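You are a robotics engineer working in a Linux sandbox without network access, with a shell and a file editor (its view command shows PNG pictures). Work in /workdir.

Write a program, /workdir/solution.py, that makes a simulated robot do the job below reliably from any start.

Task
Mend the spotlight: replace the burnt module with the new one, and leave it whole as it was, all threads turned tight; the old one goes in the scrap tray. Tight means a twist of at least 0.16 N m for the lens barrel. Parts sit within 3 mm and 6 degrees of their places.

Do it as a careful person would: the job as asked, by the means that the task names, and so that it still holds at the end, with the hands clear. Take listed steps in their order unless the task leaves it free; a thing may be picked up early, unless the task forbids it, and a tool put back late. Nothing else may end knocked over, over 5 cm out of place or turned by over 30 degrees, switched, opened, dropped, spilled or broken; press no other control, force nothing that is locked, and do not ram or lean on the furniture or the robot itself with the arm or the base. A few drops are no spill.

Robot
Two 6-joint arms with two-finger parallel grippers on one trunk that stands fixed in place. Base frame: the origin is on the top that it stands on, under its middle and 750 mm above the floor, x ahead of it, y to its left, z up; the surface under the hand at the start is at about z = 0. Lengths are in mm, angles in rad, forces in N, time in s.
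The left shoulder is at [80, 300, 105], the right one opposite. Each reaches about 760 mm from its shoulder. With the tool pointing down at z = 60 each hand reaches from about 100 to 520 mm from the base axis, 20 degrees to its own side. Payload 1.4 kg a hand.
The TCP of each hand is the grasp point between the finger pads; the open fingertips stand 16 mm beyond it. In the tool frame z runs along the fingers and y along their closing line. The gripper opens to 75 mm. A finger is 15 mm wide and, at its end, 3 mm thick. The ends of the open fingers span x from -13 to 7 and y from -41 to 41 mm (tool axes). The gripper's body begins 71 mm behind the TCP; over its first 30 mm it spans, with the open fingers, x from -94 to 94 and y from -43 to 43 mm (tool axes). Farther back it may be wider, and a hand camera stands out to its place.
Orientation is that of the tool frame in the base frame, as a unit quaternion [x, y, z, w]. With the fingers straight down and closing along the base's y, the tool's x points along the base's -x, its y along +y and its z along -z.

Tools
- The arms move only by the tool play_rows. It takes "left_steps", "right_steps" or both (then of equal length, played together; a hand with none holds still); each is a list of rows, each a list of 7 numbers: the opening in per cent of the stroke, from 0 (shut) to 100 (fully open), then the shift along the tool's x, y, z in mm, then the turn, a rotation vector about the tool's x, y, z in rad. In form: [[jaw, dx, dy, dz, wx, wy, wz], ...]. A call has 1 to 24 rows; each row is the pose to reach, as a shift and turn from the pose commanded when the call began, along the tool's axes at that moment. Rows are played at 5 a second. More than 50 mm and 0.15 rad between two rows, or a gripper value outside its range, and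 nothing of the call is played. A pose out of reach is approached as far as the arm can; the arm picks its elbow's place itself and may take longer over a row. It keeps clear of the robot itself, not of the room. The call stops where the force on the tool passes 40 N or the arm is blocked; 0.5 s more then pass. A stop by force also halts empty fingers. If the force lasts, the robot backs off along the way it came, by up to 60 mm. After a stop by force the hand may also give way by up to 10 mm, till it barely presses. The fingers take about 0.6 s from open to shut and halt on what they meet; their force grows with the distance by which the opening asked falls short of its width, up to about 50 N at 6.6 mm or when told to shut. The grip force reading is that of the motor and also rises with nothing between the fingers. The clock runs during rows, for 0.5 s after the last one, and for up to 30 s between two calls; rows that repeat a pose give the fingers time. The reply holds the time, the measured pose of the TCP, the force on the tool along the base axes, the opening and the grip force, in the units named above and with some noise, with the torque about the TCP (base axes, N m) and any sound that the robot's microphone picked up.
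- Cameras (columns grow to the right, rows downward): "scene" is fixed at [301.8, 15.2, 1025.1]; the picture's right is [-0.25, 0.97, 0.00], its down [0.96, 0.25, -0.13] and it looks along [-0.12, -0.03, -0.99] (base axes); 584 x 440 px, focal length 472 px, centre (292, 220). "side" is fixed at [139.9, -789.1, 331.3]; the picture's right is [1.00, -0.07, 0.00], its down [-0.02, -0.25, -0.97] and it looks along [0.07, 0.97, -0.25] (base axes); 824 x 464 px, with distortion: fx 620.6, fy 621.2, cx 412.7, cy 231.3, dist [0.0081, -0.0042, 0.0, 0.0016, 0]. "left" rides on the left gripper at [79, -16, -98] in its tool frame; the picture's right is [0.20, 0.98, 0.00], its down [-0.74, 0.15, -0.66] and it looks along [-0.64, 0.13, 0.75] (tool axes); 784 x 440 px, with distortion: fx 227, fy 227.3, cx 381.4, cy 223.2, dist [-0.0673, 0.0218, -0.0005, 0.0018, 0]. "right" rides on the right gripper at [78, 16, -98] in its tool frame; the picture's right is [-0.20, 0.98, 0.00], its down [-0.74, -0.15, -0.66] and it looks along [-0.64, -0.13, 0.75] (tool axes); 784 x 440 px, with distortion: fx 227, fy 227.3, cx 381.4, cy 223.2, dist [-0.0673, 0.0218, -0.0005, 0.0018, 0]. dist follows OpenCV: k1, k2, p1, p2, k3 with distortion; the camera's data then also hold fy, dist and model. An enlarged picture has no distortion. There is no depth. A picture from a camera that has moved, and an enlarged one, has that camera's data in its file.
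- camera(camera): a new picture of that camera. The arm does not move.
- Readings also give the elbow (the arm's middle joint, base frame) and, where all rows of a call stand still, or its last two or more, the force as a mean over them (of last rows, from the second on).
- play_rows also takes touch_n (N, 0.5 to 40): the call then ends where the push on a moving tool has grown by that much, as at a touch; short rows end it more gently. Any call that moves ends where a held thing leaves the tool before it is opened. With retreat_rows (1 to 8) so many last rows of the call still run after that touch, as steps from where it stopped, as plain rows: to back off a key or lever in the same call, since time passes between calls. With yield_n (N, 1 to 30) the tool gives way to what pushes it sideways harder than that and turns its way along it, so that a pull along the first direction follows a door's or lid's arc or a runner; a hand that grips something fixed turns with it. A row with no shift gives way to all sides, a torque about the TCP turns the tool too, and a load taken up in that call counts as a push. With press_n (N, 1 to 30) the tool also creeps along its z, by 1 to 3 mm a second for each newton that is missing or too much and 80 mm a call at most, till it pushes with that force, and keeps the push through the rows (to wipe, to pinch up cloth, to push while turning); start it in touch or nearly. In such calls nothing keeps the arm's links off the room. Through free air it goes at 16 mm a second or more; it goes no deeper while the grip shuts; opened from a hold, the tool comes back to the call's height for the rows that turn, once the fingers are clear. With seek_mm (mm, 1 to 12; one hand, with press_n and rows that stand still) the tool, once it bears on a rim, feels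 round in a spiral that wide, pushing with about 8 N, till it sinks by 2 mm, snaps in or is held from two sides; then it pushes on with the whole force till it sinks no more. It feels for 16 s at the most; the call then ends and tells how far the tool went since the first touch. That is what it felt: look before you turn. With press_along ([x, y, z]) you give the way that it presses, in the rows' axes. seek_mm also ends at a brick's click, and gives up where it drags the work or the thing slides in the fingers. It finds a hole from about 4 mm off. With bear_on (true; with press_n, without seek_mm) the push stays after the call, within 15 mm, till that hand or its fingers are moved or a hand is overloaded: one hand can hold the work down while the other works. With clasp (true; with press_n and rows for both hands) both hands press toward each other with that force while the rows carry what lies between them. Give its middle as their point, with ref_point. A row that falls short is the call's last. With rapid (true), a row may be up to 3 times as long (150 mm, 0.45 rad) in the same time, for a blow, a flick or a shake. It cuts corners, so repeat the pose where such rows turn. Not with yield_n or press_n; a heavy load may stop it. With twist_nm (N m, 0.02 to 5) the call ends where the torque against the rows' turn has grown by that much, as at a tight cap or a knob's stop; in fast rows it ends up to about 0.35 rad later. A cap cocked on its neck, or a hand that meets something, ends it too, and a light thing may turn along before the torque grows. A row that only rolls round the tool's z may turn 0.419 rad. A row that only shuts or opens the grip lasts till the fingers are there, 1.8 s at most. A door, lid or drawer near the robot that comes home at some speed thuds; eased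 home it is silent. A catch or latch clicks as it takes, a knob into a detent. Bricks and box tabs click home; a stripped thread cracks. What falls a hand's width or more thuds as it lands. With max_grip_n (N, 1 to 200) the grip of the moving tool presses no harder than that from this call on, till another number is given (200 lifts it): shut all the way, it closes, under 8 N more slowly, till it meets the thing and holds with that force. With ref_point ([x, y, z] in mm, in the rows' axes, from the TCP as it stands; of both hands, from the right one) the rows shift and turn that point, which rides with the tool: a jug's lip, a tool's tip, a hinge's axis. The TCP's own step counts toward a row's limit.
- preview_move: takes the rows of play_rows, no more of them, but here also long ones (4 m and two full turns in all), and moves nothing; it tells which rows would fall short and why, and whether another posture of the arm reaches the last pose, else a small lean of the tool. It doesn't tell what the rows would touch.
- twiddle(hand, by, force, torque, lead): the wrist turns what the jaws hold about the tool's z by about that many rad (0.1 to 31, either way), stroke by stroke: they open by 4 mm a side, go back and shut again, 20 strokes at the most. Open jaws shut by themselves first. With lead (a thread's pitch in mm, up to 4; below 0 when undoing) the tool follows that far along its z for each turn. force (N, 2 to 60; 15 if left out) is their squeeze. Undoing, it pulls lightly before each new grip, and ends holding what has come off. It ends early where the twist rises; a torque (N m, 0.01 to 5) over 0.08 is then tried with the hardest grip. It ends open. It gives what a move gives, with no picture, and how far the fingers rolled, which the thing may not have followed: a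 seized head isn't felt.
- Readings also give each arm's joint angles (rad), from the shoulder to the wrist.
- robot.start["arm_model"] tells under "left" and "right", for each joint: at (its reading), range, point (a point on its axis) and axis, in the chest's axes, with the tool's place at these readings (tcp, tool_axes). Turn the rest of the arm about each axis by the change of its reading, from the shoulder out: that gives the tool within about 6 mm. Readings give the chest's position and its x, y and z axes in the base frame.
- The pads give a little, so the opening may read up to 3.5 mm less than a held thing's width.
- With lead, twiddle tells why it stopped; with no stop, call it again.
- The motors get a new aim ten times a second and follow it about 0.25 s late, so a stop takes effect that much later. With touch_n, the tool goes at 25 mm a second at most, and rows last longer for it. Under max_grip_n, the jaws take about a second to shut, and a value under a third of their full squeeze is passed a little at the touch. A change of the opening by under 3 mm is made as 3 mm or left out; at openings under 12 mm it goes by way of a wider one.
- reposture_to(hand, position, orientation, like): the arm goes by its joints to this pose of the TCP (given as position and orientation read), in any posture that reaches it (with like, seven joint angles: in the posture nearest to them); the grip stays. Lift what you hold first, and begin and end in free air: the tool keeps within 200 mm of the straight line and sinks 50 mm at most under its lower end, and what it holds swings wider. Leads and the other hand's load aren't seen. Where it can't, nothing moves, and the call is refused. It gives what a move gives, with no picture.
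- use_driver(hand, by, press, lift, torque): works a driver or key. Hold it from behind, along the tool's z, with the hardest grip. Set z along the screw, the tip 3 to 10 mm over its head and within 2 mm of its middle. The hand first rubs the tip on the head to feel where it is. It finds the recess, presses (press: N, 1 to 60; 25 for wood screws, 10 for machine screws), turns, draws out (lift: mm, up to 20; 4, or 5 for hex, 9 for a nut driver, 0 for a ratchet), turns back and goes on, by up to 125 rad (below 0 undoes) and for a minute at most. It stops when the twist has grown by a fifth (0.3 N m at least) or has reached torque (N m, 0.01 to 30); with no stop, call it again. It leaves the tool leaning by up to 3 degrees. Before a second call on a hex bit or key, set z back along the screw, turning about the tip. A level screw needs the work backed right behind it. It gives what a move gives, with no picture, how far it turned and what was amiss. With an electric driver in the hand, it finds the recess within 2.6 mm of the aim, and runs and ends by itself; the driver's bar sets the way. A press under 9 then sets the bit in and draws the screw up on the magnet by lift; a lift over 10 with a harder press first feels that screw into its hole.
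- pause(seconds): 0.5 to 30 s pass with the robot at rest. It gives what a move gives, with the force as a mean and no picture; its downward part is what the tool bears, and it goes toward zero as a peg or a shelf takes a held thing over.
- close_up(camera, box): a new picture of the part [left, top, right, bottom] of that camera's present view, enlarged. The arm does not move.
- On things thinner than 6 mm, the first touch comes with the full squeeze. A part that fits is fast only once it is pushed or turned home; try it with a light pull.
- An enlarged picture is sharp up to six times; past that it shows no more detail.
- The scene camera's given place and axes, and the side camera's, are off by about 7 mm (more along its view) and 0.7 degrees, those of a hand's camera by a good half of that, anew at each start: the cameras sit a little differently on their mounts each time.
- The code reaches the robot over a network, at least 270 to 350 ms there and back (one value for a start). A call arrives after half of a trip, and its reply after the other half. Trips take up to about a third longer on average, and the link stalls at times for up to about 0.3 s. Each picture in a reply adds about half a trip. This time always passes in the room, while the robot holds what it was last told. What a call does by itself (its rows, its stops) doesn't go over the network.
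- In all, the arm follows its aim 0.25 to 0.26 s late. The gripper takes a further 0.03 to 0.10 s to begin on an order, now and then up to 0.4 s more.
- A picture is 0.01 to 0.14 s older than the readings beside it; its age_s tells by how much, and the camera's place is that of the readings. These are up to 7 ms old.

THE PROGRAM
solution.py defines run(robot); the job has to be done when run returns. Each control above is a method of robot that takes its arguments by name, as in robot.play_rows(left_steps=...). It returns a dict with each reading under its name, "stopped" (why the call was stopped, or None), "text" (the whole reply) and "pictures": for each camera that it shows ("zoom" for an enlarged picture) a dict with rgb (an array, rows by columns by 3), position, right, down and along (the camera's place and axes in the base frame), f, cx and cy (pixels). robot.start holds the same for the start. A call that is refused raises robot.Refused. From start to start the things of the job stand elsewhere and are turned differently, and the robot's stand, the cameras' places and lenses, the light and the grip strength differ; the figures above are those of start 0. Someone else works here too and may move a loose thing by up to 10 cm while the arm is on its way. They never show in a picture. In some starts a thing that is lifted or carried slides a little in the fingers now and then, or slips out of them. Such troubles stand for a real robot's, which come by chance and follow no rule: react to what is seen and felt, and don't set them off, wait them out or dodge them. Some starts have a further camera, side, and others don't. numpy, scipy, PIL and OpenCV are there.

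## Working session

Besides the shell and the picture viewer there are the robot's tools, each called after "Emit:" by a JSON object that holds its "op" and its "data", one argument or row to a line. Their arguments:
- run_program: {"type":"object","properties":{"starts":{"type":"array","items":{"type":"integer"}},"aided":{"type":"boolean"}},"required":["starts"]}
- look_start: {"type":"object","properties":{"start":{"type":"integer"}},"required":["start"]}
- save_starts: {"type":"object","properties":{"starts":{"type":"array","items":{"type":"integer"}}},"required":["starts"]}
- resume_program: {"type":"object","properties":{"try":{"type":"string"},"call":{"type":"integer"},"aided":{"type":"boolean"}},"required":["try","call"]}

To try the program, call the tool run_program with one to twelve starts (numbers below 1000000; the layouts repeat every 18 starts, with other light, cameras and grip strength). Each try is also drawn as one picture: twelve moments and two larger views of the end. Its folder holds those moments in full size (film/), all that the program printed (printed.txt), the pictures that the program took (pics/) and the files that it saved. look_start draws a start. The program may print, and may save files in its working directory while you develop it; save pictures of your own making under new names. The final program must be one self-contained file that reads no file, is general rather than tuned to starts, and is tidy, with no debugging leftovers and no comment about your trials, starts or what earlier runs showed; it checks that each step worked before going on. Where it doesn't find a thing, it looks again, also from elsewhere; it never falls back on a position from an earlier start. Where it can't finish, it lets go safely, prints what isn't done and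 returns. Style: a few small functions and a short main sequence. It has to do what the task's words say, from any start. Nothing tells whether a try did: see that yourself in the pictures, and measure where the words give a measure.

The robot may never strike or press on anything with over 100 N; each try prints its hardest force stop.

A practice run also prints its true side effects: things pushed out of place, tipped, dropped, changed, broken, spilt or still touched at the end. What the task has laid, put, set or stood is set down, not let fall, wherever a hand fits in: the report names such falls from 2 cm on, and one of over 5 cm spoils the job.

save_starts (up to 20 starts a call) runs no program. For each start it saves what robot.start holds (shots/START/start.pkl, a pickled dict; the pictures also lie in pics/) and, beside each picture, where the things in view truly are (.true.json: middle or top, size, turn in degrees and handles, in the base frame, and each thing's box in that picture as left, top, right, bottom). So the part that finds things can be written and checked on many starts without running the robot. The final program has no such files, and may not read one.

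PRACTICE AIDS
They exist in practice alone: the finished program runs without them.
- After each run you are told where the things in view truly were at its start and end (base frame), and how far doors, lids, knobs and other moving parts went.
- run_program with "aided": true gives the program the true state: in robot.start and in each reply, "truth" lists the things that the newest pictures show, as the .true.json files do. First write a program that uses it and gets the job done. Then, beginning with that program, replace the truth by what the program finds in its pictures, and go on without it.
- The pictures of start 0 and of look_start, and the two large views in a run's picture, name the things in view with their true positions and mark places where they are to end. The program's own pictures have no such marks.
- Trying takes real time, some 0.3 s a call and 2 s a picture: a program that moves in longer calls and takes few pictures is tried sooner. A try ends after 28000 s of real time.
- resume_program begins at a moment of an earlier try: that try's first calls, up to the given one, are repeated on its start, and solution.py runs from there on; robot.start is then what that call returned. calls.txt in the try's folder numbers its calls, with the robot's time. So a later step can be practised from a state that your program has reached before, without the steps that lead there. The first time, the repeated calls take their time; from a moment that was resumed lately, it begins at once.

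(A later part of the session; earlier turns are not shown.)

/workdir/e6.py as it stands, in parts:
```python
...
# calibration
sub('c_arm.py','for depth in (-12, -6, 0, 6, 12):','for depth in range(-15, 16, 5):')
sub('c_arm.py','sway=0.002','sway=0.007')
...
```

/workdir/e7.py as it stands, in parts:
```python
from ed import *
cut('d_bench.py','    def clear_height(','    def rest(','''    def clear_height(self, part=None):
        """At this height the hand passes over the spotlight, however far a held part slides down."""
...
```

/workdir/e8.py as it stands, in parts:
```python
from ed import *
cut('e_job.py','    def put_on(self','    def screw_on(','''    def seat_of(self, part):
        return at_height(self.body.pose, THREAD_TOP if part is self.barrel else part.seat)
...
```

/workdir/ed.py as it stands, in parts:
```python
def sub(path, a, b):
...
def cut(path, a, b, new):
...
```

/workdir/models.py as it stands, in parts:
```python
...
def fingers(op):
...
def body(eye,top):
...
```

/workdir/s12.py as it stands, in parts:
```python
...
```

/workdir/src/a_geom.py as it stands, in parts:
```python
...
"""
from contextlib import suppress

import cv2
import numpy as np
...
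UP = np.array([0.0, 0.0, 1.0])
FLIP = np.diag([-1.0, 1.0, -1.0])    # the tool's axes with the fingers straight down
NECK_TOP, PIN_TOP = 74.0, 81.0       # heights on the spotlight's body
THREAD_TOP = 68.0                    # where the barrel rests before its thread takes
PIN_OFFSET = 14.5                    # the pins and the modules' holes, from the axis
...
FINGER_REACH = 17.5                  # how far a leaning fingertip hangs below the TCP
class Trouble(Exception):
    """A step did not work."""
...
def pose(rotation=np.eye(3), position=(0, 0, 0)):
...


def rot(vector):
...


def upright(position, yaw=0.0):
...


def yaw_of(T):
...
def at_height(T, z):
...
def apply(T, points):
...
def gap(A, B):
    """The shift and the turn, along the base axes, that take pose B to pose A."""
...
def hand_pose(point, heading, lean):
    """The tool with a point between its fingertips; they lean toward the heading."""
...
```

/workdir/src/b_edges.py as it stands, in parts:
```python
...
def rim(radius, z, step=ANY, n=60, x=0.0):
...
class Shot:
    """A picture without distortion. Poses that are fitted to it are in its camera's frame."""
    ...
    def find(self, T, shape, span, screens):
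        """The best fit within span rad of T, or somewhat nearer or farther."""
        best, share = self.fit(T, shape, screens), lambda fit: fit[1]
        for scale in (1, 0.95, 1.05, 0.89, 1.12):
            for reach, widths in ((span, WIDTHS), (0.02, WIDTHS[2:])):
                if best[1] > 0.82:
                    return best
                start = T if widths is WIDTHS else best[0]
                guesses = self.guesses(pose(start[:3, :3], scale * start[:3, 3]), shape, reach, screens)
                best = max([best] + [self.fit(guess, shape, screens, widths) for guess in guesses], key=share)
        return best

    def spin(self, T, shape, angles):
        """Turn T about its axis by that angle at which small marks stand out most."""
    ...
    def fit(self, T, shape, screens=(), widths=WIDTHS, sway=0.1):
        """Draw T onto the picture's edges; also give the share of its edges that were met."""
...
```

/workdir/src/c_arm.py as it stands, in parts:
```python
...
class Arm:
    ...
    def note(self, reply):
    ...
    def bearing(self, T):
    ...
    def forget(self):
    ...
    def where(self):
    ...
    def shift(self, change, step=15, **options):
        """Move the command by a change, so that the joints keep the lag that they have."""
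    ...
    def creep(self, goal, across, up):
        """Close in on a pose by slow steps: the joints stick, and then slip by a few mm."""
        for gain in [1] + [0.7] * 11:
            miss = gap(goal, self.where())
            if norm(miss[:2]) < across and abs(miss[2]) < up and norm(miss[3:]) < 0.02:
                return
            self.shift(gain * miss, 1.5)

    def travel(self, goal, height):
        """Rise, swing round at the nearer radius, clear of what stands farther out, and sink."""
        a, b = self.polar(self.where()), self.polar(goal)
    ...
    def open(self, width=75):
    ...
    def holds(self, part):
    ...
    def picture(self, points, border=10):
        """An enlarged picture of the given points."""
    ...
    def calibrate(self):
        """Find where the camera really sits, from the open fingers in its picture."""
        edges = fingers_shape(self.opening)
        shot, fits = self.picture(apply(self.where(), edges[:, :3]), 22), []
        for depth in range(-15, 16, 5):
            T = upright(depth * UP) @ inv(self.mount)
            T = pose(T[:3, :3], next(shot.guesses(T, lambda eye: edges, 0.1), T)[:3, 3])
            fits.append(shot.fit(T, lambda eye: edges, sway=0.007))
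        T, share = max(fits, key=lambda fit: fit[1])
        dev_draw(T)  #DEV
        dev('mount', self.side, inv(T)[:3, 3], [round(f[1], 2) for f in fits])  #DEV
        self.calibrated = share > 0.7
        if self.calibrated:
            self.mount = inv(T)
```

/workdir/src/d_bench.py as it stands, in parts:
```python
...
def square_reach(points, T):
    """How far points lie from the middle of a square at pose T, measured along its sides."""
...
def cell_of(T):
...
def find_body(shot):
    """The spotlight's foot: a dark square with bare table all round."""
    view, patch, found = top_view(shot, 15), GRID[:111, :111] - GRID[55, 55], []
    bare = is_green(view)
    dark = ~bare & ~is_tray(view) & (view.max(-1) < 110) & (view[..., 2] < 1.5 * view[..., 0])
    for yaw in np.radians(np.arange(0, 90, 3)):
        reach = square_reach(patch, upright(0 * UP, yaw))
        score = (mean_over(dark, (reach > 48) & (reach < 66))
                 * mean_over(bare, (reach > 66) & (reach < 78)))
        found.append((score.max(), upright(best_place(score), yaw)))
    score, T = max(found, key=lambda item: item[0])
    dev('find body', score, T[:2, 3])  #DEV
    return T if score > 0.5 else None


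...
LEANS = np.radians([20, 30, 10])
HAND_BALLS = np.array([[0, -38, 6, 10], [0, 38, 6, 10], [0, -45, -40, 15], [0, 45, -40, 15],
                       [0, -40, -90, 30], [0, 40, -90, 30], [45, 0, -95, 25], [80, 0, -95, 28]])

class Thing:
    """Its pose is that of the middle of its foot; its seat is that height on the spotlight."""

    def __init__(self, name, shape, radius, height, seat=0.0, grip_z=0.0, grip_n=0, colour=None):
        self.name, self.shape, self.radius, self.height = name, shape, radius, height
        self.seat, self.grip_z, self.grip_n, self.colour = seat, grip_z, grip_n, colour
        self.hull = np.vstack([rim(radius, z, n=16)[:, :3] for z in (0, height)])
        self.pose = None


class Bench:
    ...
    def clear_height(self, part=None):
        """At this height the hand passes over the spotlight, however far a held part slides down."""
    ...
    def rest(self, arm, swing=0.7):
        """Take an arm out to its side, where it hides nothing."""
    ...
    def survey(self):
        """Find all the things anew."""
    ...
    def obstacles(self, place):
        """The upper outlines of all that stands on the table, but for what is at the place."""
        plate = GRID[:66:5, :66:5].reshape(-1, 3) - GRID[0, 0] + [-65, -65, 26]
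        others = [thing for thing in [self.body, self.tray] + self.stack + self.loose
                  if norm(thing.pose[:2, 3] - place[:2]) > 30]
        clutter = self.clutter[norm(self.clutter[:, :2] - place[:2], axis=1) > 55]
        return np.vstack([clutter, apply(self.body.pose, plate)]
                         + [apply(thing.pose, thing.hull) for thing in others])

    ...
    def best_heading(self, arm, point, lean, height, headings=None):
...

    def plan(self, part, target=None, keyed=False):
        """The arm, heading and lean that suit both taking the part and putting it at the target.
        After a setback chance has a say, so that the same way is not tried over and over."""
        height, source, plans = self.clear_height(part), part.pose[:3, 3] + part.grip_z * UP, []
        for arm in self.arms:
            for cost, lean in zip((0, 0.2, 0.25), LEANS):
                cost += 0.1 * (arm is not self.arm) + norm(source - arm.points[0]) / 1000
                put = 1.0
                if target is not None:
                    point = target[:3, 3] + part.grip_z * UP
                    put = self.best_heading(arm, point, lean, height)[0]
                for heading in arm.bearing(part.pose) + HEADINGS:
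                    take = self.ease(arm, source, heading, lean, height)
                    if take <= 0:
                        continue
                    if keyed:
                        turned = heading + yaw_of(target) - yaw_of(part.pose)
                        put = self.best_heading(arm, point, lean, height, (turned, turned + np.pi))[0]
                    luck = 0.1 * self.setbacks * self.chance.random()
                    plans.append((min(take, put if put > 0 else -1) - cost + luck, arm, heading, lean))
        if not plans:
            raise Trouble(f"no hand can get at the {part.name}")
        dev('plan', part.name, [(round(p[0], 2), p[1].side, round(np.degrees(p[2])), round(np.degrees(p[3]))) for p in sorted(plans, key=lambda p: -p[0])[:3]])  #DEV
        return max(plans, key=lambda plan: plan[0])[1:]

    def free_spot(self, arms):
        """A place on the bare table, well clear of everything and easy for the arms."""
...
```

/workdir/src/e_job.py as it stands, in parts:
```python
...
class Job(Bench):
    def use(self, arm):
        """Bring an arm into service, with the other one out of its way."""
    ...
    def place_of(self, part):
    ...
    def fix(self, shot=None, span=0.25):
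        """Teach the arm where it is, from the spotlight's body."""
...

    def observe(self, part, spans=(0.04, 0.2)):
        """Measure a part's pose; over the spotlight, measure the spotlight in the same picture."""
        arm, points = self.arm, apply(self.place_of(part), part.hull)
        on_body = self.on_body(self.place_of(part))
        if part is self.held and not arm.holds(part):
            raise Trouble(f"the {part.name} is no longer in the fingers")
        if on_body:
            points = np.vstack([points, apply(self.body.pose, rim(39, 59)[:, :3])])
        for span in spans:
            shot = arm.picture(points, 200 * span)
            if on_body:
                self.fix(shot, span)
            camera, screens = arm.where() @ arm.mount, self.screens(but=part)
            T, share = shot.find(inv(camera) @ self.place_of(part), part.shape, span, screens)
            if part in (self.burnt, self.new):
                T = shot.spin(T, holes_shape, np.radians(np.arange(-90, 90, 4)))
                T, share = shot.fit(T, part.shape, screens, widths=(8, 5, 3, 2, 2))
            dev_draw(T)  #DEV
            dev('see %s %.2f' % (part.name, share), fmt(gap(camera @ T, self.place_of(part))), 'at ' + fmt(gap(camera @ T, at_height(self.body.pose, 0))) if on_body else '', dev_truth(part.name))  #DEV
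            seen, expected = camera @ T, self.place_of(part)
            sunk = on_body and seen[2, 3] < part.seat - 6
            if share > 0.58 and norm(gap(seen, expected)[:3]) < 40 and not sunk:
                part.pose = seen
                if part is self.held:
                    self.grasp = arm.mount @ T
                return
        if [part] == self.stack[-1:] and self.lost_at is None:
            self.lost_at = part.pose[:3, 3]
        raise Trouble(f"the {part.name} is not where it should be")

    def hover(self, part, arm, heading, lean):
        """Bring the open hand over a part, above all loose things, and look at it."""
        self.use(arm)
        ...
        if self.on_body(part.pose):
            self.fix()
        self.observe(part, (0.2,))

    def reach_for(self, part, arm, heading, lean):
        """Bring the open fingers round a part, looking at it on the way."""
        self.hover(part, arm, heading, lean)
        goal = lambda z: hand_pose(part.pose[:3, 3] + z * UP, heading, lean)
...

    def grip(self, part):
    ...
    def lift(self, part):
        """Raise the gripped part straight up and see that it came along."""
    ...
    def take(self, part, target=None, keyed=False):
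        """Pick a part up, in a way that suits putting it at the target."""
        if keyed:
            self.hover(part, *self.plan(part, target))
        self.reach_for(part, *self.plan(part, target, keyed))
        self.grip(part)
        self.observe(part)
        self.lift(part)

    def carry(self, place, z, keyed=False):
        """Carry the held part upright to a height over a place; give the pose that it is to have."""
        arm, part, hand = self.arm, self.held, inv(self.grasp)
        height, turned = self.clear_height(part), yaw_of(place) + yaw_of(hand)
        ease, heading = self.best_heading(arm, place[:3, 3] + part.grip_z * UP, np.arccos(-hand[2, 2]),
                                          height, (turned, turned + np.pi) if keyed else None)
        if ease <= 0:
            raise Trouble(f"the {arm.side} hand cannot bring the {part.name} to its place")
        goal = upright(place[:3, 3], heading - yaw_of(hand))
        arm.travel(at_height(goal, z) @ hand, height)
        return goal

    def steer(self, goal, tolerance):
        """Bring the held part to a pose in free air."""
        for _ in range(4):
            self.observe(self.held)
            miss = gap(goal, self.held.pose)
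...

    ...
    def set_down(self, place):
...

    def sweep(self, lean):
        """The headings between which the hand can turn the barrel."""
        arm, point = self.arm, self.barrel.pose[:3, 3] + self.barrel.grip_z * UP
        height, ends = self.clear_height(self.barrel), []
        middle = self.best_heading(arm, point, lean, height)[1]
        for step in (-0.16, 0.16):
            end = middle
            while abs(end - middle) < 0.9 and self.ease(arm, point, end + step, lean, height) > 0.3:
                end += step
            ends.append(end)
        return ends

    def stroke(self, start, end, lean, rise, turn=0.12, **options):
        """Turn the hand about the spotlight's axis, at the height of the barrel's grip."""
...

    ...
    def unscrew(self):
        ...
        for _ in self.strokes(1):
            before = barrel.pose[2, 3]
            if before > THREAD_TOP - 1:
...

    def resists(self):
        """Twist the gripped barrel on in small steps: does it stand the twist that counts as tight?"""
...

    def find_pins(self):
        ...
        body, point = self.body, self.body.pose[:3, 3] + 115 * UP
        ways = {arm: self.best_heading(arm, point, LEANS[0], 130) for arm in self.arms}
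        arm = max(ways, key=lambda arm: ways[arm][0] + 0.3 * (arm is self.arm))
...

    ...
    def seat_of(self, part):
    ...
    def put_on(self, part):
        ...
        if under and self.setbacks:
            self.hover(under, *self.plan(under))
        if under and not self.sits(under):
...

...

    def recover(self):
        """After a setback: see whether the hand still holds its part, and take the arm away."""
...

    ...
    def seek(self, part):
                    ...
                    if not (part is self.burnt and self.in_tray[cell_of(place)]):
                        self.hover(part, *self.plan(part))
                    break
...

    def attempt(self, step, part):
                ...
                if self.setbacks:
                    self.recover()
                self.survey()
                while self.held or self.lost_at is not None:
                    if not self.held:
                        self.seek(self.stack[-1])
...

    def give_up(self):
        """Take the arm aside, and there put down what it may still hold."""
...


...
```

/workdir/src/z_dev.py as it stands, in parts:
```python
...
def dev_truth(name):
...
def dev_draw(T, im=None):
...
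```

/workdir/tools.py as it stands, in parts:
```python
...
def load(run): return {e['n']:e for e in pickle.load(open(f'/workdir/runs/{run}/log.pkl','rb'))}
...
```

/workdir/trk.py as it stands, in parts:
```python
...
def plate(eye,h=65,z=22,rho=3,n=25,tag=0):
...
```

View /workdir/v/a.png

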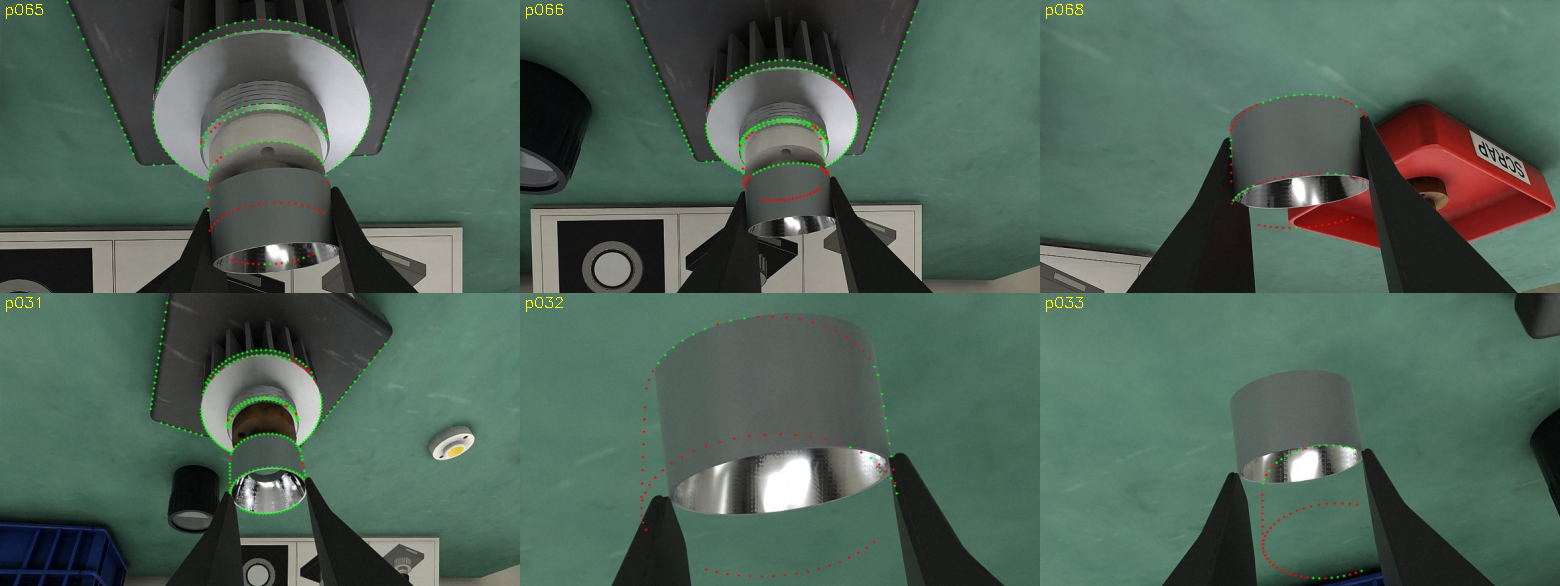

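```bash
cd /workdir && cp -r src old/src_025 && cat > e9.py <<'EOF'
from ed import *
# pressing guard
sub('c_arm.py','''            self.shift(gain * miss, 1.5)
''','''            self.shift(gain * miss, 1.5)
            if self.command[2, 3] < self.reading[2, 3] - 14:
                raise Trouble(f"something is in the way of the {self.side} hand")
''')
cut('d_bench.py','HAND_BALLS = ','class Thing','''HAND_BALLS = np.array([[0, side * y, z, radius] for side in (-1, 1) for y, z, radius in
                       ((31, 6, 10), (38, 6, 10), (45, -40, 15), (40, -90, 30))]
                      + [[45, 0, -95, 25], [80, 0, -95, 28]])


''')
sub('d_bench.py','''    def plan(self, part, target=None''','''    def lookout(self, point):
        """The arm, heading and lean for a look with the hand at a point."""
        ways = {arm: self.best_heading(arm, point, LEANS[0], self.clear_height()) for arm in self.arms}
        arm = max(ways, key=lambda arm: ways[arm][0] * (1 + 0.5 * (arm is self.arm)))
        if ways[arm][0] <= 0:
            raise Trouble("no hand can get there for a look")
        return arm, ways[arm][1], LEANS[0]

    def plan(self, part, target=None''')
cut('e_job.py','    def observe(','    def reach_for(','''    def measure(self, shot, part, span):
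        """Fit a part to a picture. A held one may also have slid and tipped between the fingers."""
        screens, camera = self.screens(but=part), self.arm.where() @ self.arm.mount
        T, share = shot.find(inv(camera) @ self.place_of(part), part.shape, span, screens)
        for tip in (0.2, -0.2, 0.45, -0.45):
            if part is self.held and share < 0.7 and span > 0.1:
                guess = inv(self.arm.mount) @ pose(rot([0, tip, 0]), 6 * UP) @ self.grasp
                T, share = max((T, share), shot.find(guess, part.shape, 0.1, screens), key=itemgetter(1))
        if part in (self.burnt, self.new):
            T = shot.spin(T, holes_shape, np.radians(np.arange(-90, 90, 4)))
            T, share = shot.fit(T, part.shape, screens, widths=(8, 5, 3, 2, 2))
        dev_draw(T)  #DEV
        return camera @ T, share

    def observe(self, part, spans=(0.04, 0.2)):
        """Measure a part's pose; over the spotlight, measure the spotlight in the same picture."""
        arm, points = self.arm, apply(self.place_of(part), part.hull)
        on_body = self.on_body(self.place_of(part))
        if part is self.held and not arm.holds(part):
            raise Trouble(f"the {part.name} is no longer in the fingers")
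        if on_body:
            points = np.vstack([points, apply(self.body.pose, rim(39, 59)[:, :3])])
        for span in spans:
            shot = arm.picture(points, 200 * span)
            if on_body:
                self.fix(shot, span)
            seen, share = self.measure(shot, part, span)
            dev('see %s %.2f' % (part.name, share), fmt(gap(seen, self.place_of(part))), 'at ' + fmt(gap(seen, at_height(self.body.pose, 0))) if on_body else '', dev_truth(part.name))  #DEV
            sunk = on_body and seen[2, 3] < part.seat - 6
            if share > (0.58 if span == spans[-1] else 0.7) and norm(gap(seen, self.place_of(part))[:3]) < 40 and not sunk:
                part.pose = seen
                if part is self.held:
                    self.grasp = inv(arm.where()) @ seen
                return
        if [part] == self.stack[-1:] and self.lost_at is None:
            self.lost_at = part.pose[:3, 3]
        raise Trouble(f"the {part.name} is not where it should be")

    def hover(self, part, way=None):
        """Bring the open hand over a part, above all loose things, and look at it."""
        z = max(part.pose[2, 3] + part.height, self.barrel.height - 6) + FINGER_REACH + 18
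        point = at_height(part.pose, z)[:3, 3]
        arm, heading, lean = way or self.lookout(point)
        self.use(arm)
        arm.open(2 * part.radius + 22)
        arm.travel(hand_pose(point, heading, lean), self.clear_height())
        if self.on_body(part.pose):
            self.fix()
        self.observe(part, (0.2,))

''')
sub('e_job.py','self.hover(part, arm, heading, lean)','self.hover(part, (arm, heading, lean))')
sub('e_job.py','self.hover(part, *self.plan(part, target))','self.hover(part, self.plan(part, target))')
sub('e_job.py','self.hover(under, *self.plan(under))','self.hover(under)')
sub('e_job.py','self.hover(part, *self.plan(part))','self.hover(part)')
sub('e_job.py','''        self.grip(part)
        self.observe(part)
        self.lift(part)''','''        self.grip(part)
        self.lift(part)''')
sub('a_geom.py','from contextlib import suppress\n','from contextlib import suppress\nfrom operator import itemgetter\n')
sub('b_edges.py','''best, share = self.fit(T, shape, screens), lambda fit: fit[1]''','''best = self.fit(T, shape, screens)''')
sub('b_edges.py','''                best = max([best] + [self.fit(guess, shape, screens, widths) for guess in guesses], key=share)''','''                fits = [self.fit(guess, shape, screens, widths) for guess in guesses]
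                best = max([best] + fits, key=itemgetter(1))''')
sub('c_arm.py','key=lambda fit: fit[1])','key=itemgetter(1))')
sub('d_bench.py','key=lambda item: item[0])','key=itemgetter(0))')
sub('d_bench.py','return max(plans, key=lambda plan: plan[0])[1:]','return max(plans, key=itemgetter(0))[1:]')
cut('e_job.py','    def carry(','    def steer(','''    def carry(self, place, z, keyed=False):
        """Carry the held part to a height over a place; give the pose that it is to have there.
        That is upright, as far as the hand can make up for its tipping in the fingers."""
        arm, part, hand = self.arm, self.held, inv(self.grasp)
        height, turned = self.clear_height(part), yaw_of(place) + yaw_of(hand)
        needed = -np.arcsin(hand[2, 0])
        lean = np.clip(needed, 0.12, 0.6)
        ease, heading = self.best_heading(arm, place[:3, 3] + hand[2, 3] * UP, lean, height,
                                          (turned, turned + np.pi) if keyed else None)
        if ease <= 0:
            raise Trouble(f"the {arm.side} hand cannot bring the {part.name} to its place")
        goal = upright(place[:3, 3], heading - yaw_of(hand)) @ pose(rot((needed - lean) * hand[:3, 1]))
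        arm.travel(at_height(goal, z) @ hand, height)
        return goal

''')
cut('e_job.py','    def sweep(','    def stroke(','''    def sweep(self, lean):
        """The headings between which the hand can turn the barrel: up to 110 degrees apart."""
        arm, barrel = self.arm, self.barrel
        point, height = barrel.pose[:3, 3] + barrel.grip_z * UP, self.clear_height(barrel)
        headings = arm.bearing(barrel.pose) + 0.16 * np.arange(-9, 10)
        easy = [self.ease(arm, point, heading, lean, height) > 0.3 for heading in headings]
        spans = [(b - a - 0.1 * abs(a + b - 18), headings[a], headings[b])
                 for a in range(19) for b in range(a + 2, min(a + 13, 19)) if all(easy[a:b + 1])]
        if not spans:
            raise Trouble("there is no room to turn the lens barrel")
        return max(spans)[1:]

''')
cut('e_job.py','            before = barrel.pose[2, 3]','    def resists(','''            if barrel.pose[2, 3] > THREAD_TOP - 1:
                self.arm.shift(9 * UP)
                self.observe(barrel)
                if barrel.pose[2, 3] > THREAD_TOP + 1.5:
                    return self.lift(barrel)
                self.arm.shift(-9 * UP)

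''')
cut('e_job.py','''        ways = {arm: self.best_heading(arm, point, LEANS[0], 130)''','''        self.fix()
        shot = arm.picture(apply(body.pose, rim(24''','''        arm, heading, lean = self.lookout(point)
        self.use(arm)
        arm.travel(hand_pose(point, heading, lean), self.clear_height())
''')
cut('e_job.py','    def recover(self):','    def give_up(','''    # Setbacks

    def recover(self):
        """See whether the hand still holds its part, and let go of anything else."""
        arm, part = self.arm, self.held
        if arm:
            arm.note(self.robot.pause(seconds=1))
            if part and not arm.holds(part):
                self.held, self.lost_at = None, self.place_of(part)[:3, 3]
                self.stack.append(part)
            if not self.held:
                arm.open(arm.opening + 16)
                self.rest(arm)
                arm.forget()

    def landings(self, part):
        """Where a part may have come down: on the table, on the spotlight, or on its foot plate."""
        part.pose = upright(self.lost_at)
        sightings = self.sightings(find_part, part, self.taken)
        yield next(sightings)
        yield self.seat_of(part)
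        for x, y in ((50, 50), (50, -50), (-50, -50), (-50, 50)):
            yield self.body.pose @ upright([x, y, PLATE_TOP])
        yield from sightings

    def seek(self, part):
        """Find a missing part, and pick it up if it has landed on the foot plate."""
        for place in self.landings(part):
            if place is not None:
                part.pose = place
                with suppress(Trouble):
                    if not (part is self.burnt and self.in_tray[cell_of(place)]):
                        self.hover(part)
                    break
        else:
            raise Trouble(f"the {part.name} is not to be found upright")
        self.lost_at = None
        if not self.on_body(part.pose):
            self.loose.append(self.stack.pop())
            if square_reach(part.pose[:3, 3], self.body.pose) < 70:
                self.take(part)

    def make_room(self, part):
        """Move away what lies so close to a part that it may hinder the hand."""
        for other in [other for other in self.loose if other is not part]:
            if norm(gap(other.pose, part.pose)[:2]) < 100 and not self.in_tray[cell_of(other.pose)]:
                self.take(other)
                self.set_down(self.free_spot([self.arm]))

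    def take_stock(self):
        """Empty the hand, and make sure where everything is."""
        if not self.held or self.setbacks > 1:
            self.survey()
        while self.held or self.lost_at is not None:
            if not self.held:
                self.seek(self.stack[-1])
            if self.held:
                self.set_down(self.free_spot([self.arm] if self.setbacks > 2 else self.arms))
            self.survey()

    def attempt(self, step, part):
        """Do a step, over again after each setback; tell whether it worked in the end."""
        dev('STEP', step.__name__, part.name)  #DEV
        for self.setbacks in range(8):
            try:
                if self.setbacks:
                    self.recover()
                self.take_stock()
                if self.setbacks > 1:
                    self.make_room(part)
                step(part)
                return True
            except (Trouble, self.robot.Refused) as trouble:
                dev('TROUBLE', trouble)  #DEV
                print(f"Setback: {trouble}")
        return False

''')
sub('e_job.py','''            self.recover()
            if self.held and''','''            self.recover()
            if self.held:
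                self.rest(self.arm)
            if self.held and''')
sub('a_geom.py','''NECK_TOP, PIN_TOP = 74.0, 81.0       # heights on the spotlight's body
''','''PLATE_TOP = 26.0                     # of the spotlight's square foot
NECK_TOP, PIN_TOP = 74.0, 81.0       # heights on its body
''')
sub('d_bench.py','[-65, -65, 26]','[-65, -65, PLATE_TOP]')
EOF
python3 e9.py; ./build.sh dev; python3 s12.py 0 18 | cut -c1-90; cat > s13.py <<'EOF'
exec(open('tools.py').read())
dev=lambda *a:None; dev_draw=lambda *a:None
S=pickle.load(open('shots/0/start.pkl','rb'))
class R: start=S
for run,prev,ns in (('025_start112',31,(32,33)),('025_start105',64,(65,66,68,69))):
    L=load(run); j=Job(R()); a=j.arm=j.arms[0]; e=L[prev]; a.mount=e['mount']; a.opening=e['opening']; j.held=j.cup
    s=Shot(e['pic']); a.where=lambda:e['where']; t=e['truth']['reflector cup']
    j.grasp=inv(hand_pose(22*UP,0,np.radians(20))); T,sh=j.measure(s,j.cup,.2); j.grasp=inv(e['where'])@T; print(run,prev,round(sh,2))
    for n in ns:
        e=L[n]; t0=time.time(); T,sh=j.measure(Shot(e['pic']),j.cup,.2); G=inv(e['where'])@T
        print(n,round(sh,2),fmt(gap(G,j.grasp)),'needed lean',np.degrees(-np.arcsin(inv(G)[2,0])).round(),'tilt',np.degrees(np.arccos(T[2,2])).round(),e['truth']['reflector cup']['tilt'],round(time.time()-t0,1))
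EOF
python3 s13.py
```

```text
1219 solution.py
0 189 (0.57, 'left', -60, 20) [-55.  55.] [0.13, 0.31, 0.13] 1.0 (0.65, 'left', -30, 20)
1 189 (0.66, 'right', 67, 20) [-55.  55.] [0.12, 0.28, 0.12] 1.0 (0.73, 'right', 35, 20)
2 189 (0.51, 'right', 39, 20) [-55.  55.] [0.06, 0.26, 0.06] 1.0 (0.74, 'right', 60, 20)
3 189 (0.67, 'right', 30, 20) [-55.  55.] [0.08, 0.23, 0.08] 1.0 (0.69, 'right', 14, 20)
4 189 (0.67, 'right', 19, 20) [-55.  55.] [0.11, 0.27, 0.11] 1.0 (0.71, 'right', 56, 20)
5 189 (0.58, 'right', 70, 20) [-37.  64.] [0.23, 0.3, 0.08] 1.0 (0.67, 'right', 42, 20)
6 189 (0.59, 'right', 46, 20) [-55.  55.] [0.14, 0.31, 0.14] 1.0 (0.74, 'right', 0, 20)
7 189 (0.54, 'right', 29, 20) [-55.  55.] [0.1, 0.29, 0.1] 1.0 (0.75, 'right', 56, 20)
8 189 (0.56, 'right', 43, 20) [-55.  55.] [0.12, 0.31, 0.12] 1.0 (0.62, 'right', 71, 20)
9 189 (0.65, 'right', 60, 20) [-55.  55.] [0.12, 0.28, 0.12] 0.97 (0.64, 'left', -64, 20)
10 189 (0.54, 'right', 36, 20) [-55.  55.] [0.11, 0.3, 0.11] 1.0 (0.63, 'right', 62, 20)
11 189 (0.56, 'left', -62, 20) [-55.  55.] [0.12, 0.31, 0.12] 1.0 (0.57, 'left', -40, 20)
12 189 (0.57, 'left', -44, 20) [-55.  55.] [0.13, 0.31, 0.13] 1.0 (0.65, 'left', -16, 20)
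13 189 (0.57, 'right', 36, 20) [-55.  55.] [0.13, 0.31, 0.13] 1.0 (0.7, 'right', 8, 20)
14 189 (0.62, 'left', -59, 20) [-55.  55.] [0.14, 0.3, 0.14] 1.0 (0.62, 'left', -37, 20)
15 189 (0.55, 'right', 26, 20) [-55.  55.] [0.11, 0.3, 0.11] 1.0 (0.67, 'right', 55, 20)
16 189 (0.5, 'left', -40, 20) [-46.  46.] [0.09, 0.24, 0.09] 1.0 (0.61, 'left', -64, 20)
17 189 (0.58, 'left', -46, 20) [-55.  55.] [0.13, 0.31, 0.13] 1.0 (0.62, 'left', -71, 20)
025_start112 31 0.96
32 0.74 [ 8.3  0.  -0.5] [ 0.  21.6  0.4] needed lean 40.0 tilt 21.0 21 1.4
33 0.75 [ 8.6  0.1 -0.9] [ 1.3 22.4  2.5] needed lean 41.0 tilt 22.0 21 2.4
025_start105 64 0.9
65 0.77 [ 2.3 -0.  -2.9] [ 0.4 14.2  0.7] needed lean 34.0 tilt 13.0 13 1.1
66 0.75 [ 2.2 -0.  -2.8] [-0.6 13.8 -1.1] needed lean 33.0 tilt 12.0 13 1.0
68 0.95 [ 2.3 -0.1 -2.9] [-0.2 14.1 -0.5] needed lean 34.0 tilt 14.0 14 0.5
69 0.97 [ 2.5 -0.  -3. ] [ 0.1 14.5  0.3] needed lean 34.0 tilt 15.0 14 0.7
```

```bash
cd /workdir && cat build.sh && wc -l src/*.py && cat src/a_geom.py src/b_edges.py
```

```text
#!/bin/bash
# build.sh dev|final
cd /workdir
if [ "$1" = final ]; then cat src/[a-y]_*.py | grep -v '#DEV' > solution.py; else cat src/*.py > solution.py; fi
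python3 -m py_compile solution.py && wc -l solution.py
   74 src/a_geom.py
  237 src/b_edges.py
  202 src/c_arm.py
  275 src/d_bench.py
  390 src/e_job.py
   41 src/z_dev.py
 1219 total
"""Mend the spotlight: swap its burnt module for the new one and close it tight again.

The scene camera gives rough places. Exact places come from the hand cameras, by fitting each
thing's edges to an enlarged picture; the same fits correct the arms' own pose readings.
Lengths are in mm, angles in rad, forces in N. A pose is a 4 x 4 matrix.
"""
from contextlib import suppress
from operator import itemgetter

import cv2
import numpy as np
from numpy.linalg import inv, norm
from scipy.spatial.transform import Rotation

UP = np.array([0.0, 0.0, 1.0])
FLIP = np.diag([-1.0, 1.0, -1.0])    # the tool's axes with the fingers straight down
PLATE_TOP = 26.0                     # of the spotlight's square foot
NECK_TOP, PIN_TOP = 74.0, 81.0       # heights on its body
THREAD_TOP = 68.0                    # where the barrel rests before its thread takes
PIN_OFFSET = 14.5                    # the pins and the modules' holes, from the axis
PITCH = 2.0                          # of the barrel's thread
TIGHT = 0.35                         # N m as read: the 0.16 asked for, and ample for joint friction
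FINGER_REACH = 17.5                  # how far a leaning fingertip hangs below the TCP


class Trouble(Exception):
    """A step did not work."""


# ---------------------------------------------------------------- poses

def pose(rotation=np.eye(3), position=(0, 0, 0)):
    return np.vstack([np.c_[rotation, np.asarray(position, float)], [0, 0, 0, 1]])


def rot(vector):
    return Rotation.from_rotvec(vector).as_matrix()


def upright(position, yaw=0.0):
    return pose(rot(yaw * UP), position)


def yaw_of(T):
    return np.arctan2(-T[0, 1], T[1, 1])


def at_height(T, z):
    return pose(T[:3, :3], [T[0, 3], T[1, 3], z])


def apply(T, points):
    return np.asarray(points, float) @ T[:3, :3].T + T[:3, 3]


def gap(A, B):
    """The shift and the turn, along the base axes, that take pose B to pose A."""
    return np.r_[A[:3, 3] - B[:3, 3], Rotation.from_matrix(A[:3, :3] @ B[:3, :3].T).as_rotvec()]


def nudge(T, change):
    return pose(rot(change[3:]) @ T[:3, :3], T[:3, 3] + change[:3])


def wrap(angle, period=2 * np.pi):
    return (angle + period / 2) % period - period / 2


def hand_pose(point, heading, lean):
    """The tool with a point between its fingertips; they lean toward the heading."""
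    facing = rot(heading * UP)
    return pose(facing @ rot([0, -lean, 0]) @ FLIP, point - 2.5 * facing[:, 0])


# ---------------------------------------------------------------- what the things look like
# A shape lists the edges seen from an eye, in the thing's own frame. Each row holds a point, the
# tangent, the outward direction and the colour step from outside to inside (zeros: any step).

BRIGHT = np.full(3, 1 / 3)
DARK, ANY = -BRIGHT, np.zeros(3)
NOT_GREEN, YELLOW = np.array([1.0, -1, 0]), np.array([0.4, 0.1, -0.5])


def edge(points, *directions):
    return np.hstack([points] + [np.broadcast_to(d, points.shape) for d in directions])


def rim(radius, z, step=ANY, n=60, x=0.0):
    angle = np.linspace(0, 2 * np.pi, n, endpoint=False)
    out = np.c_[np.cos(angle), np.sin(angle), 0 * angle]
    return edge(out * radius + [x, 0, z], np.cross(UP, out), out, step)


def near(edges, eye, least=0.1):
    """Those edges that face the eye."""
    sight = eye - edges[:, :3]
    return edges[(sight * edges[:, 6:9]).sum(1) > least * norm(sight[:, :2], axis=1)]


def far(edges, eye):
    return edges[((eye - edges[:, :3]) * edges[:, 6:9]).sum(1) < 0]


def flanks(eye, radius, low, high, step=ANY, n=8, x=0.0):
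    """The two outlines of an upright cylinder."""
    middle = np.arctan2(eye[1], eye[0] - x)
    half = np.arccos(min(1, radius / np.hypot(eye[0] - x, eye[1])))
    outs = [rot((middle + side * half) * UP)[:, 0] for side in (-1, 1)]
    line = np.linspace([x, 0, low], [x, 0, high], n)
    return np.vstack([edge(line + radius * out, UP, out, step) for out in outs])


def hidden(points, eye, radius, low, high):
    """Which points an upright cylinder at the origin hides from the eye."""
    sight = eye - points
    ends = (np.array([[low], [high]]) - points[:, 2]) / (sight[:, 2] + 1e-9)
    first, last = np.maximum(ends.min(0), 0), np.minimum(ends.max(0), 1)
    nearest = -(points[:, :2] * sight[:, :2]).sum(1) / ((sight[:, :2] ** 2).sum(1) + 1e-9)
    passing = points[:, :2] + np.clip(nearest, first, last)[:, None] * sight[:, :2]
    return (first < last) & (norm(passing, axis=1) < radius)


def past(edges, eye, *cylinder):
    return edges[~hidden(edges[:, :3], eye, *cylinder)]


def plate_shape(eye):
    """The far sides of the foot plate, whose upper edges are rounded."""
    edges = []
    for quarter in range(4):
        out, along = rot(quarter * np.pi / 2 * UP)[:, :2].T
        centre = 60.5 * out + 21.3 * UP
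        normal = np.cross(eye - centre, along)
        normal *= np.sign(normal @ out) / norm(normal)
        if eye @ out < 65:
            line = np.linspace(-56 * along, 56 * along, 25)
            edges.append(edge(centre + 4.5 * normal + line, along, normal, NOT_GREEN))
    return past(np.vstack(edges), eye, 40, 22, 63)


def body_shape(eye):
    flange = [far(rim(37.6, 61.9, BRIGHT, 96), eye), near(rim(37.85, 61.5, ANY, 96), eye, 0.2),
              near(rim(37.85, 57, ANY, 96), eye, 0.3)]
    neck = [near(rim(21, NECK_TOP), eye, 0), near(rim(21.95, NECK_TOP - 1), eye, 0)]
    return np.vstack([past(np.vstack([plate_shape(eye)] + flange), eye, 23, 63, 75)] + neck)


def pins_shape(eye):
    return np.vstack([flanks(eye, 1.6, NECK_TOP + 1, PIN_TOP - 2, YELLOW, 8, x)
                      for x in (-PIN_OFFSET, PIN_OFFSET)])


def holes_shape(eye):
    holes = [rim(2.1, 11, DARK, 16, x) for x in (-PIN_OFFSET, PIN_OFFSET)]
    return past(np.vstack(holes), eye, 10.6, 11.2, 17.5)


def module_shape(eye, top, diode):
    return np.vstack([near(rim(19, 0), eye), flanks(eye, 19, 2, 9, ANY, 6),
                      past(rim(19, 11, top), eye, 10.6, 11.2, 17.5), holes_shape(eye),
                      near(rim(10, 16, ANY, 40), eye, 0), rim(7.45, 17, diode, 40)])


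def new_shape(eye):
    return module_shape(eye, BRIGHT, YELLOW)


def burnt_shape(eye):
    return module_shape(eye, ANY, ANY)


def cup_shape(eye):
    return np.vstack([near(rim(20, 0), eye), flanks(eye, 20, 2, 20), rim(20, 22.2, BRIGHT)])


def barrel_shape(eye):
    wall = [near(rim(27, 0, DARK), eye), flanks(eye, 27, 4, 23, DARK), flanks(eye, 27.5, 33, 50, DARK)]
    lip = [near(rim(26.55, 58.1, BRIGHT), eye), far(rim(26.55, 58.1), eye),
           near(rim(22.6, 58.1, BRIGHT), eye, 0.4), far(rim(22.6, 58.1, DARK), eye)]
    return np.vstack(wall + lip + [near(rim(21.7, 55.2, BRIGHT), -eye, 0.5)])


def fingers_shape(opening):
    lines = [([7, 0, 16], [-3.55, 0, 16], [0, -1, 0]), ([-3.55, 0, 16], [-17.2, 0, 0], [0, -1, 0]),
             ([7, 0, 16], [7.8, 3, 16], UP), ([7.85, 2.8, 15], [7.8, 6.4, -5], [0, 1, 0])]
    one = np.vstack([edge(np.linspace(a, b, 14)[2:-2] + [0, opening / 2, 0],
                          np.subtract(b, a) / norm(np.subtract(b, a)), out, DARK)
                     for a, b, out in lines])
    return np.vstack([one, one * np.r_[np.tile([1, -1, 1], 3), 1, 1, 1]])


# ---------------------------------------------------------------- fitting a shape to a picture

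WIDTHS = (16, 10, 6, 4, 3, 2, 2)    # pixels within which a fit seeks its edges, round by round


class Shot:
    """A picture without distortion. Poses that are fitted to it are in its camera's frame."""

    def __init__(self, picture):
        self.image = cv2.GaussianBlur(picture["rgb"].astype(np.float32), (0, 0), 0.8)
        self.size = np.array(self.image.shape[1::-1])
        self.f, self.centre = picture["f"], np.array([picture["cx"], picture["cy"]]) - 0.5
        axes = np.array([picture["right"], picture["down"], picture["along"]]).T
        self.pose = pose(Rotation.from_matrix(axes).as_matrix(), picture["position"])
        self.rgb = picture["rgb"]  #DEV

    def pixels(self, points):
        return points[..., :2] / points[..., 2:] * self.f + self.centre

    def sample(self, pixels, blur=0):
        image = cv2.GaussianBlur(self.image, (0, 0), blur) if blur else self.image
        return cv2.remap(image, pixels.astype(np.float32), None, cv2.INTER_LINEAR,
                         borderMode=cv2.BORDER_REPLICATE)

    def outline(self, T, shape, screens):
        """The shape's edges that show past the screens, with their pixels and normals."""
        edges = shape(inv(T)[:3, 3])
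        points = apply(T, edges[:, :3])
        pixels = self.pixels(points)
        shown = (points[:, 2] > 20) & ((pixels > 3) & (pixels < self.size - 4)).all(1)
        for place, *cylinder in screens:
            shown &= ~hidden(apply(inv(place), points), inv(place)[:3, 3], *cylinder)
        edges, pixels = edges[shown], pixels[shown]
        along, out = (self.pixels(apply(T, edges[:, :3] + 0.1 * edges[:, k:k + 3])) - pixels
                      for k in (3, 6))
        normals = along[:, ::-1] * [1, -1] / (norm(along, axis=1)[:, None] + 1e-9)
        return edges, pixels, normals * np.sign((out * normals).sum(1))[:, None]

    def steps(self, edges, pixels, normals, width):
        """How far along each normal the likeliest colour step lies, and how clear it is."""
        offsets = np.arange(-width - 1.5, width + 1.6, 0.5)
        line = pixels[:, None] + offsets[:, None] * normals[:, None]
        profile = sum(self.sample(line + k * normals[:, None, ::-1] * [1, -1])
                      for k in (-1.5, 0, 1.5)) / 3
        step = contrast(profile[:, :-4] - profile[:, 4:], edges[:, None, 9:])
        before, here, after, offsets = step[:, :-2], step[:, 1:-1], step[:, 2:], offsets[3:-3]
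        peak = (here >= before) & (here > after) & (here > 3)
        score = peak * np.sqrt(np.clip(here, 0, 40)) * np.exp(-0.7 * (offsets / width) ** 2)
        best = np.arange(len(edges)), score.argmax(1)
        fraction = 0.25 * (before - after) / np.minimum(before - 2 * here + after, -1e-6)
        return (offsets + fraction * peak)[best], (peak * np.minimum(here / 12, 1))[best]

    def guesses(self, T, shape, span, screens=()):
        """T swung about the camera, by up to span rad, to the places where its edges match best."""
        edges, pixels, normals = self.outline(T, shape, screens)
        if len(edges) < 10:
            return
        stride = max(2.0, span * self.f / 20)
        shifts = stride * np.mgrid[-20:21, -20:21].reshape(2, -1).T
        inner, outer, left, right = (
            self.sample(pixels + shifts[:, None] + stride * way, 0.6 * stride)
            for way in (-normals, normals, normals[:, ::-1] * [1, -1], normals[:, ::-1] * [-1, 1]))
        score = contrast(inner - outer, edges[:, 9:]) - contrast(left - right, ANY)
        score = np.clip(score, 0, 15).mean(1)
        for _ in range(3):
            shift = shifts[score.argmax()]
            score[norm(shifts - shift, axis=1) < 3.5 * stride] = 0
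            old, new = (np.r_[(pixels.mean(0) + s - self.centre) / self.f, 1] for s in (0, shift))
            yield pose(rot(np.cross(old / norm(old), new / norm(new)))) @ T

    def find(self, T, shape, span, screens):
        """The best fit within span rad of T, or somewhat nearer or farther."""
        best = self.fit(T, shape, screens)
        for scale in (1, 0.95, 1.05, 0.89, 1.12):
            for reach, widths in ((span, WIDTHS), (0.02, WIDTHS[2:])):
                if best[1] > 0.82:
                    return best
                start = T if widths is WIDTHS else best[0]
                guesses = self.guesses(pose(start[:3, :3], scale * start[:3, 3]), shape, reach, screens)
                fits = [self.fit(guess, shape, screens, widths) for guess in guesses]
                best = max([best] + fits, key=itemgetter(1))
        return best

    def spin(self, T, shape, angles):
        """Turn T about its axis by that angle at which small marks stand out most."""
        def match(T):
            edges = shape(inv(T)[:3, 3])
            inner, outer = (self.sample(self.pixels(apply(T, edges[:, :3] + k * edges[:, 6:9]))[None])
                            for k in (-1.0, 1.0))
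            return contrast(inner - outer, edges[:, 9:]).mean()
        return max((T @ upright(0 * UP, angle) for angle in angles), key=match)

    def fit(self, T, shape, screens=(), widths=WIDTHS, sway=0.1):
        """Draw T onto the picture's edges; also give the share of its edges that were met."""
        first, stiffness = T, 1 / np.repeat([15.0, sway], 3) ** 2
        for width in widths:
            edges, pixels, normals = self.outline(T, shape, screens)
            if len(edges) < 10:
                return first, 0.0
            offsets, clear = self.steps(edges, pixels, normals, width)
            found, scale = pixels + offsets[:, None] * normals, max(0.6, width / 4)
            for _ in range(4):
                points = apply(T, edges[:, :3])
                miss = ((found - self.pixels(points)) * normals).sum(1)
                slope = np.c_[normals, -(normals * points[:, :2]).sum(1) / points[:, 2]]
                slope = slope * self.f / points[:, 2:] @ T[:3, :3]
                J = np.c_[slope, np.cross(edges[:, :3], slope)]
                weight = clear / (2 * scale * (1 + (miss / scale) ** 2)) ** 2
                change = np.linalg.solve(
                    J.T @ (J * weight[:, None]) + np.diag(stiffness),
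                    J.T @ (weight * miss) + stiffness * gap(inv(T) @ first, pose()))
                T = T @ nudge(pose(), change)
        dev_fit(self, T, found - normals * miss[:, None], (clear > 0.3) & (abs(miss) < 1.2))  #DEV
        return T, np.sum((clear > 0.3) & (abs(miss) < 1.2)) / max(len(edges), 60)


def contrast(difference, step):
    return np.where(step.any(-1), (difference * step).sum(-1), norm(difference, axis=-1) / 1.7)
```

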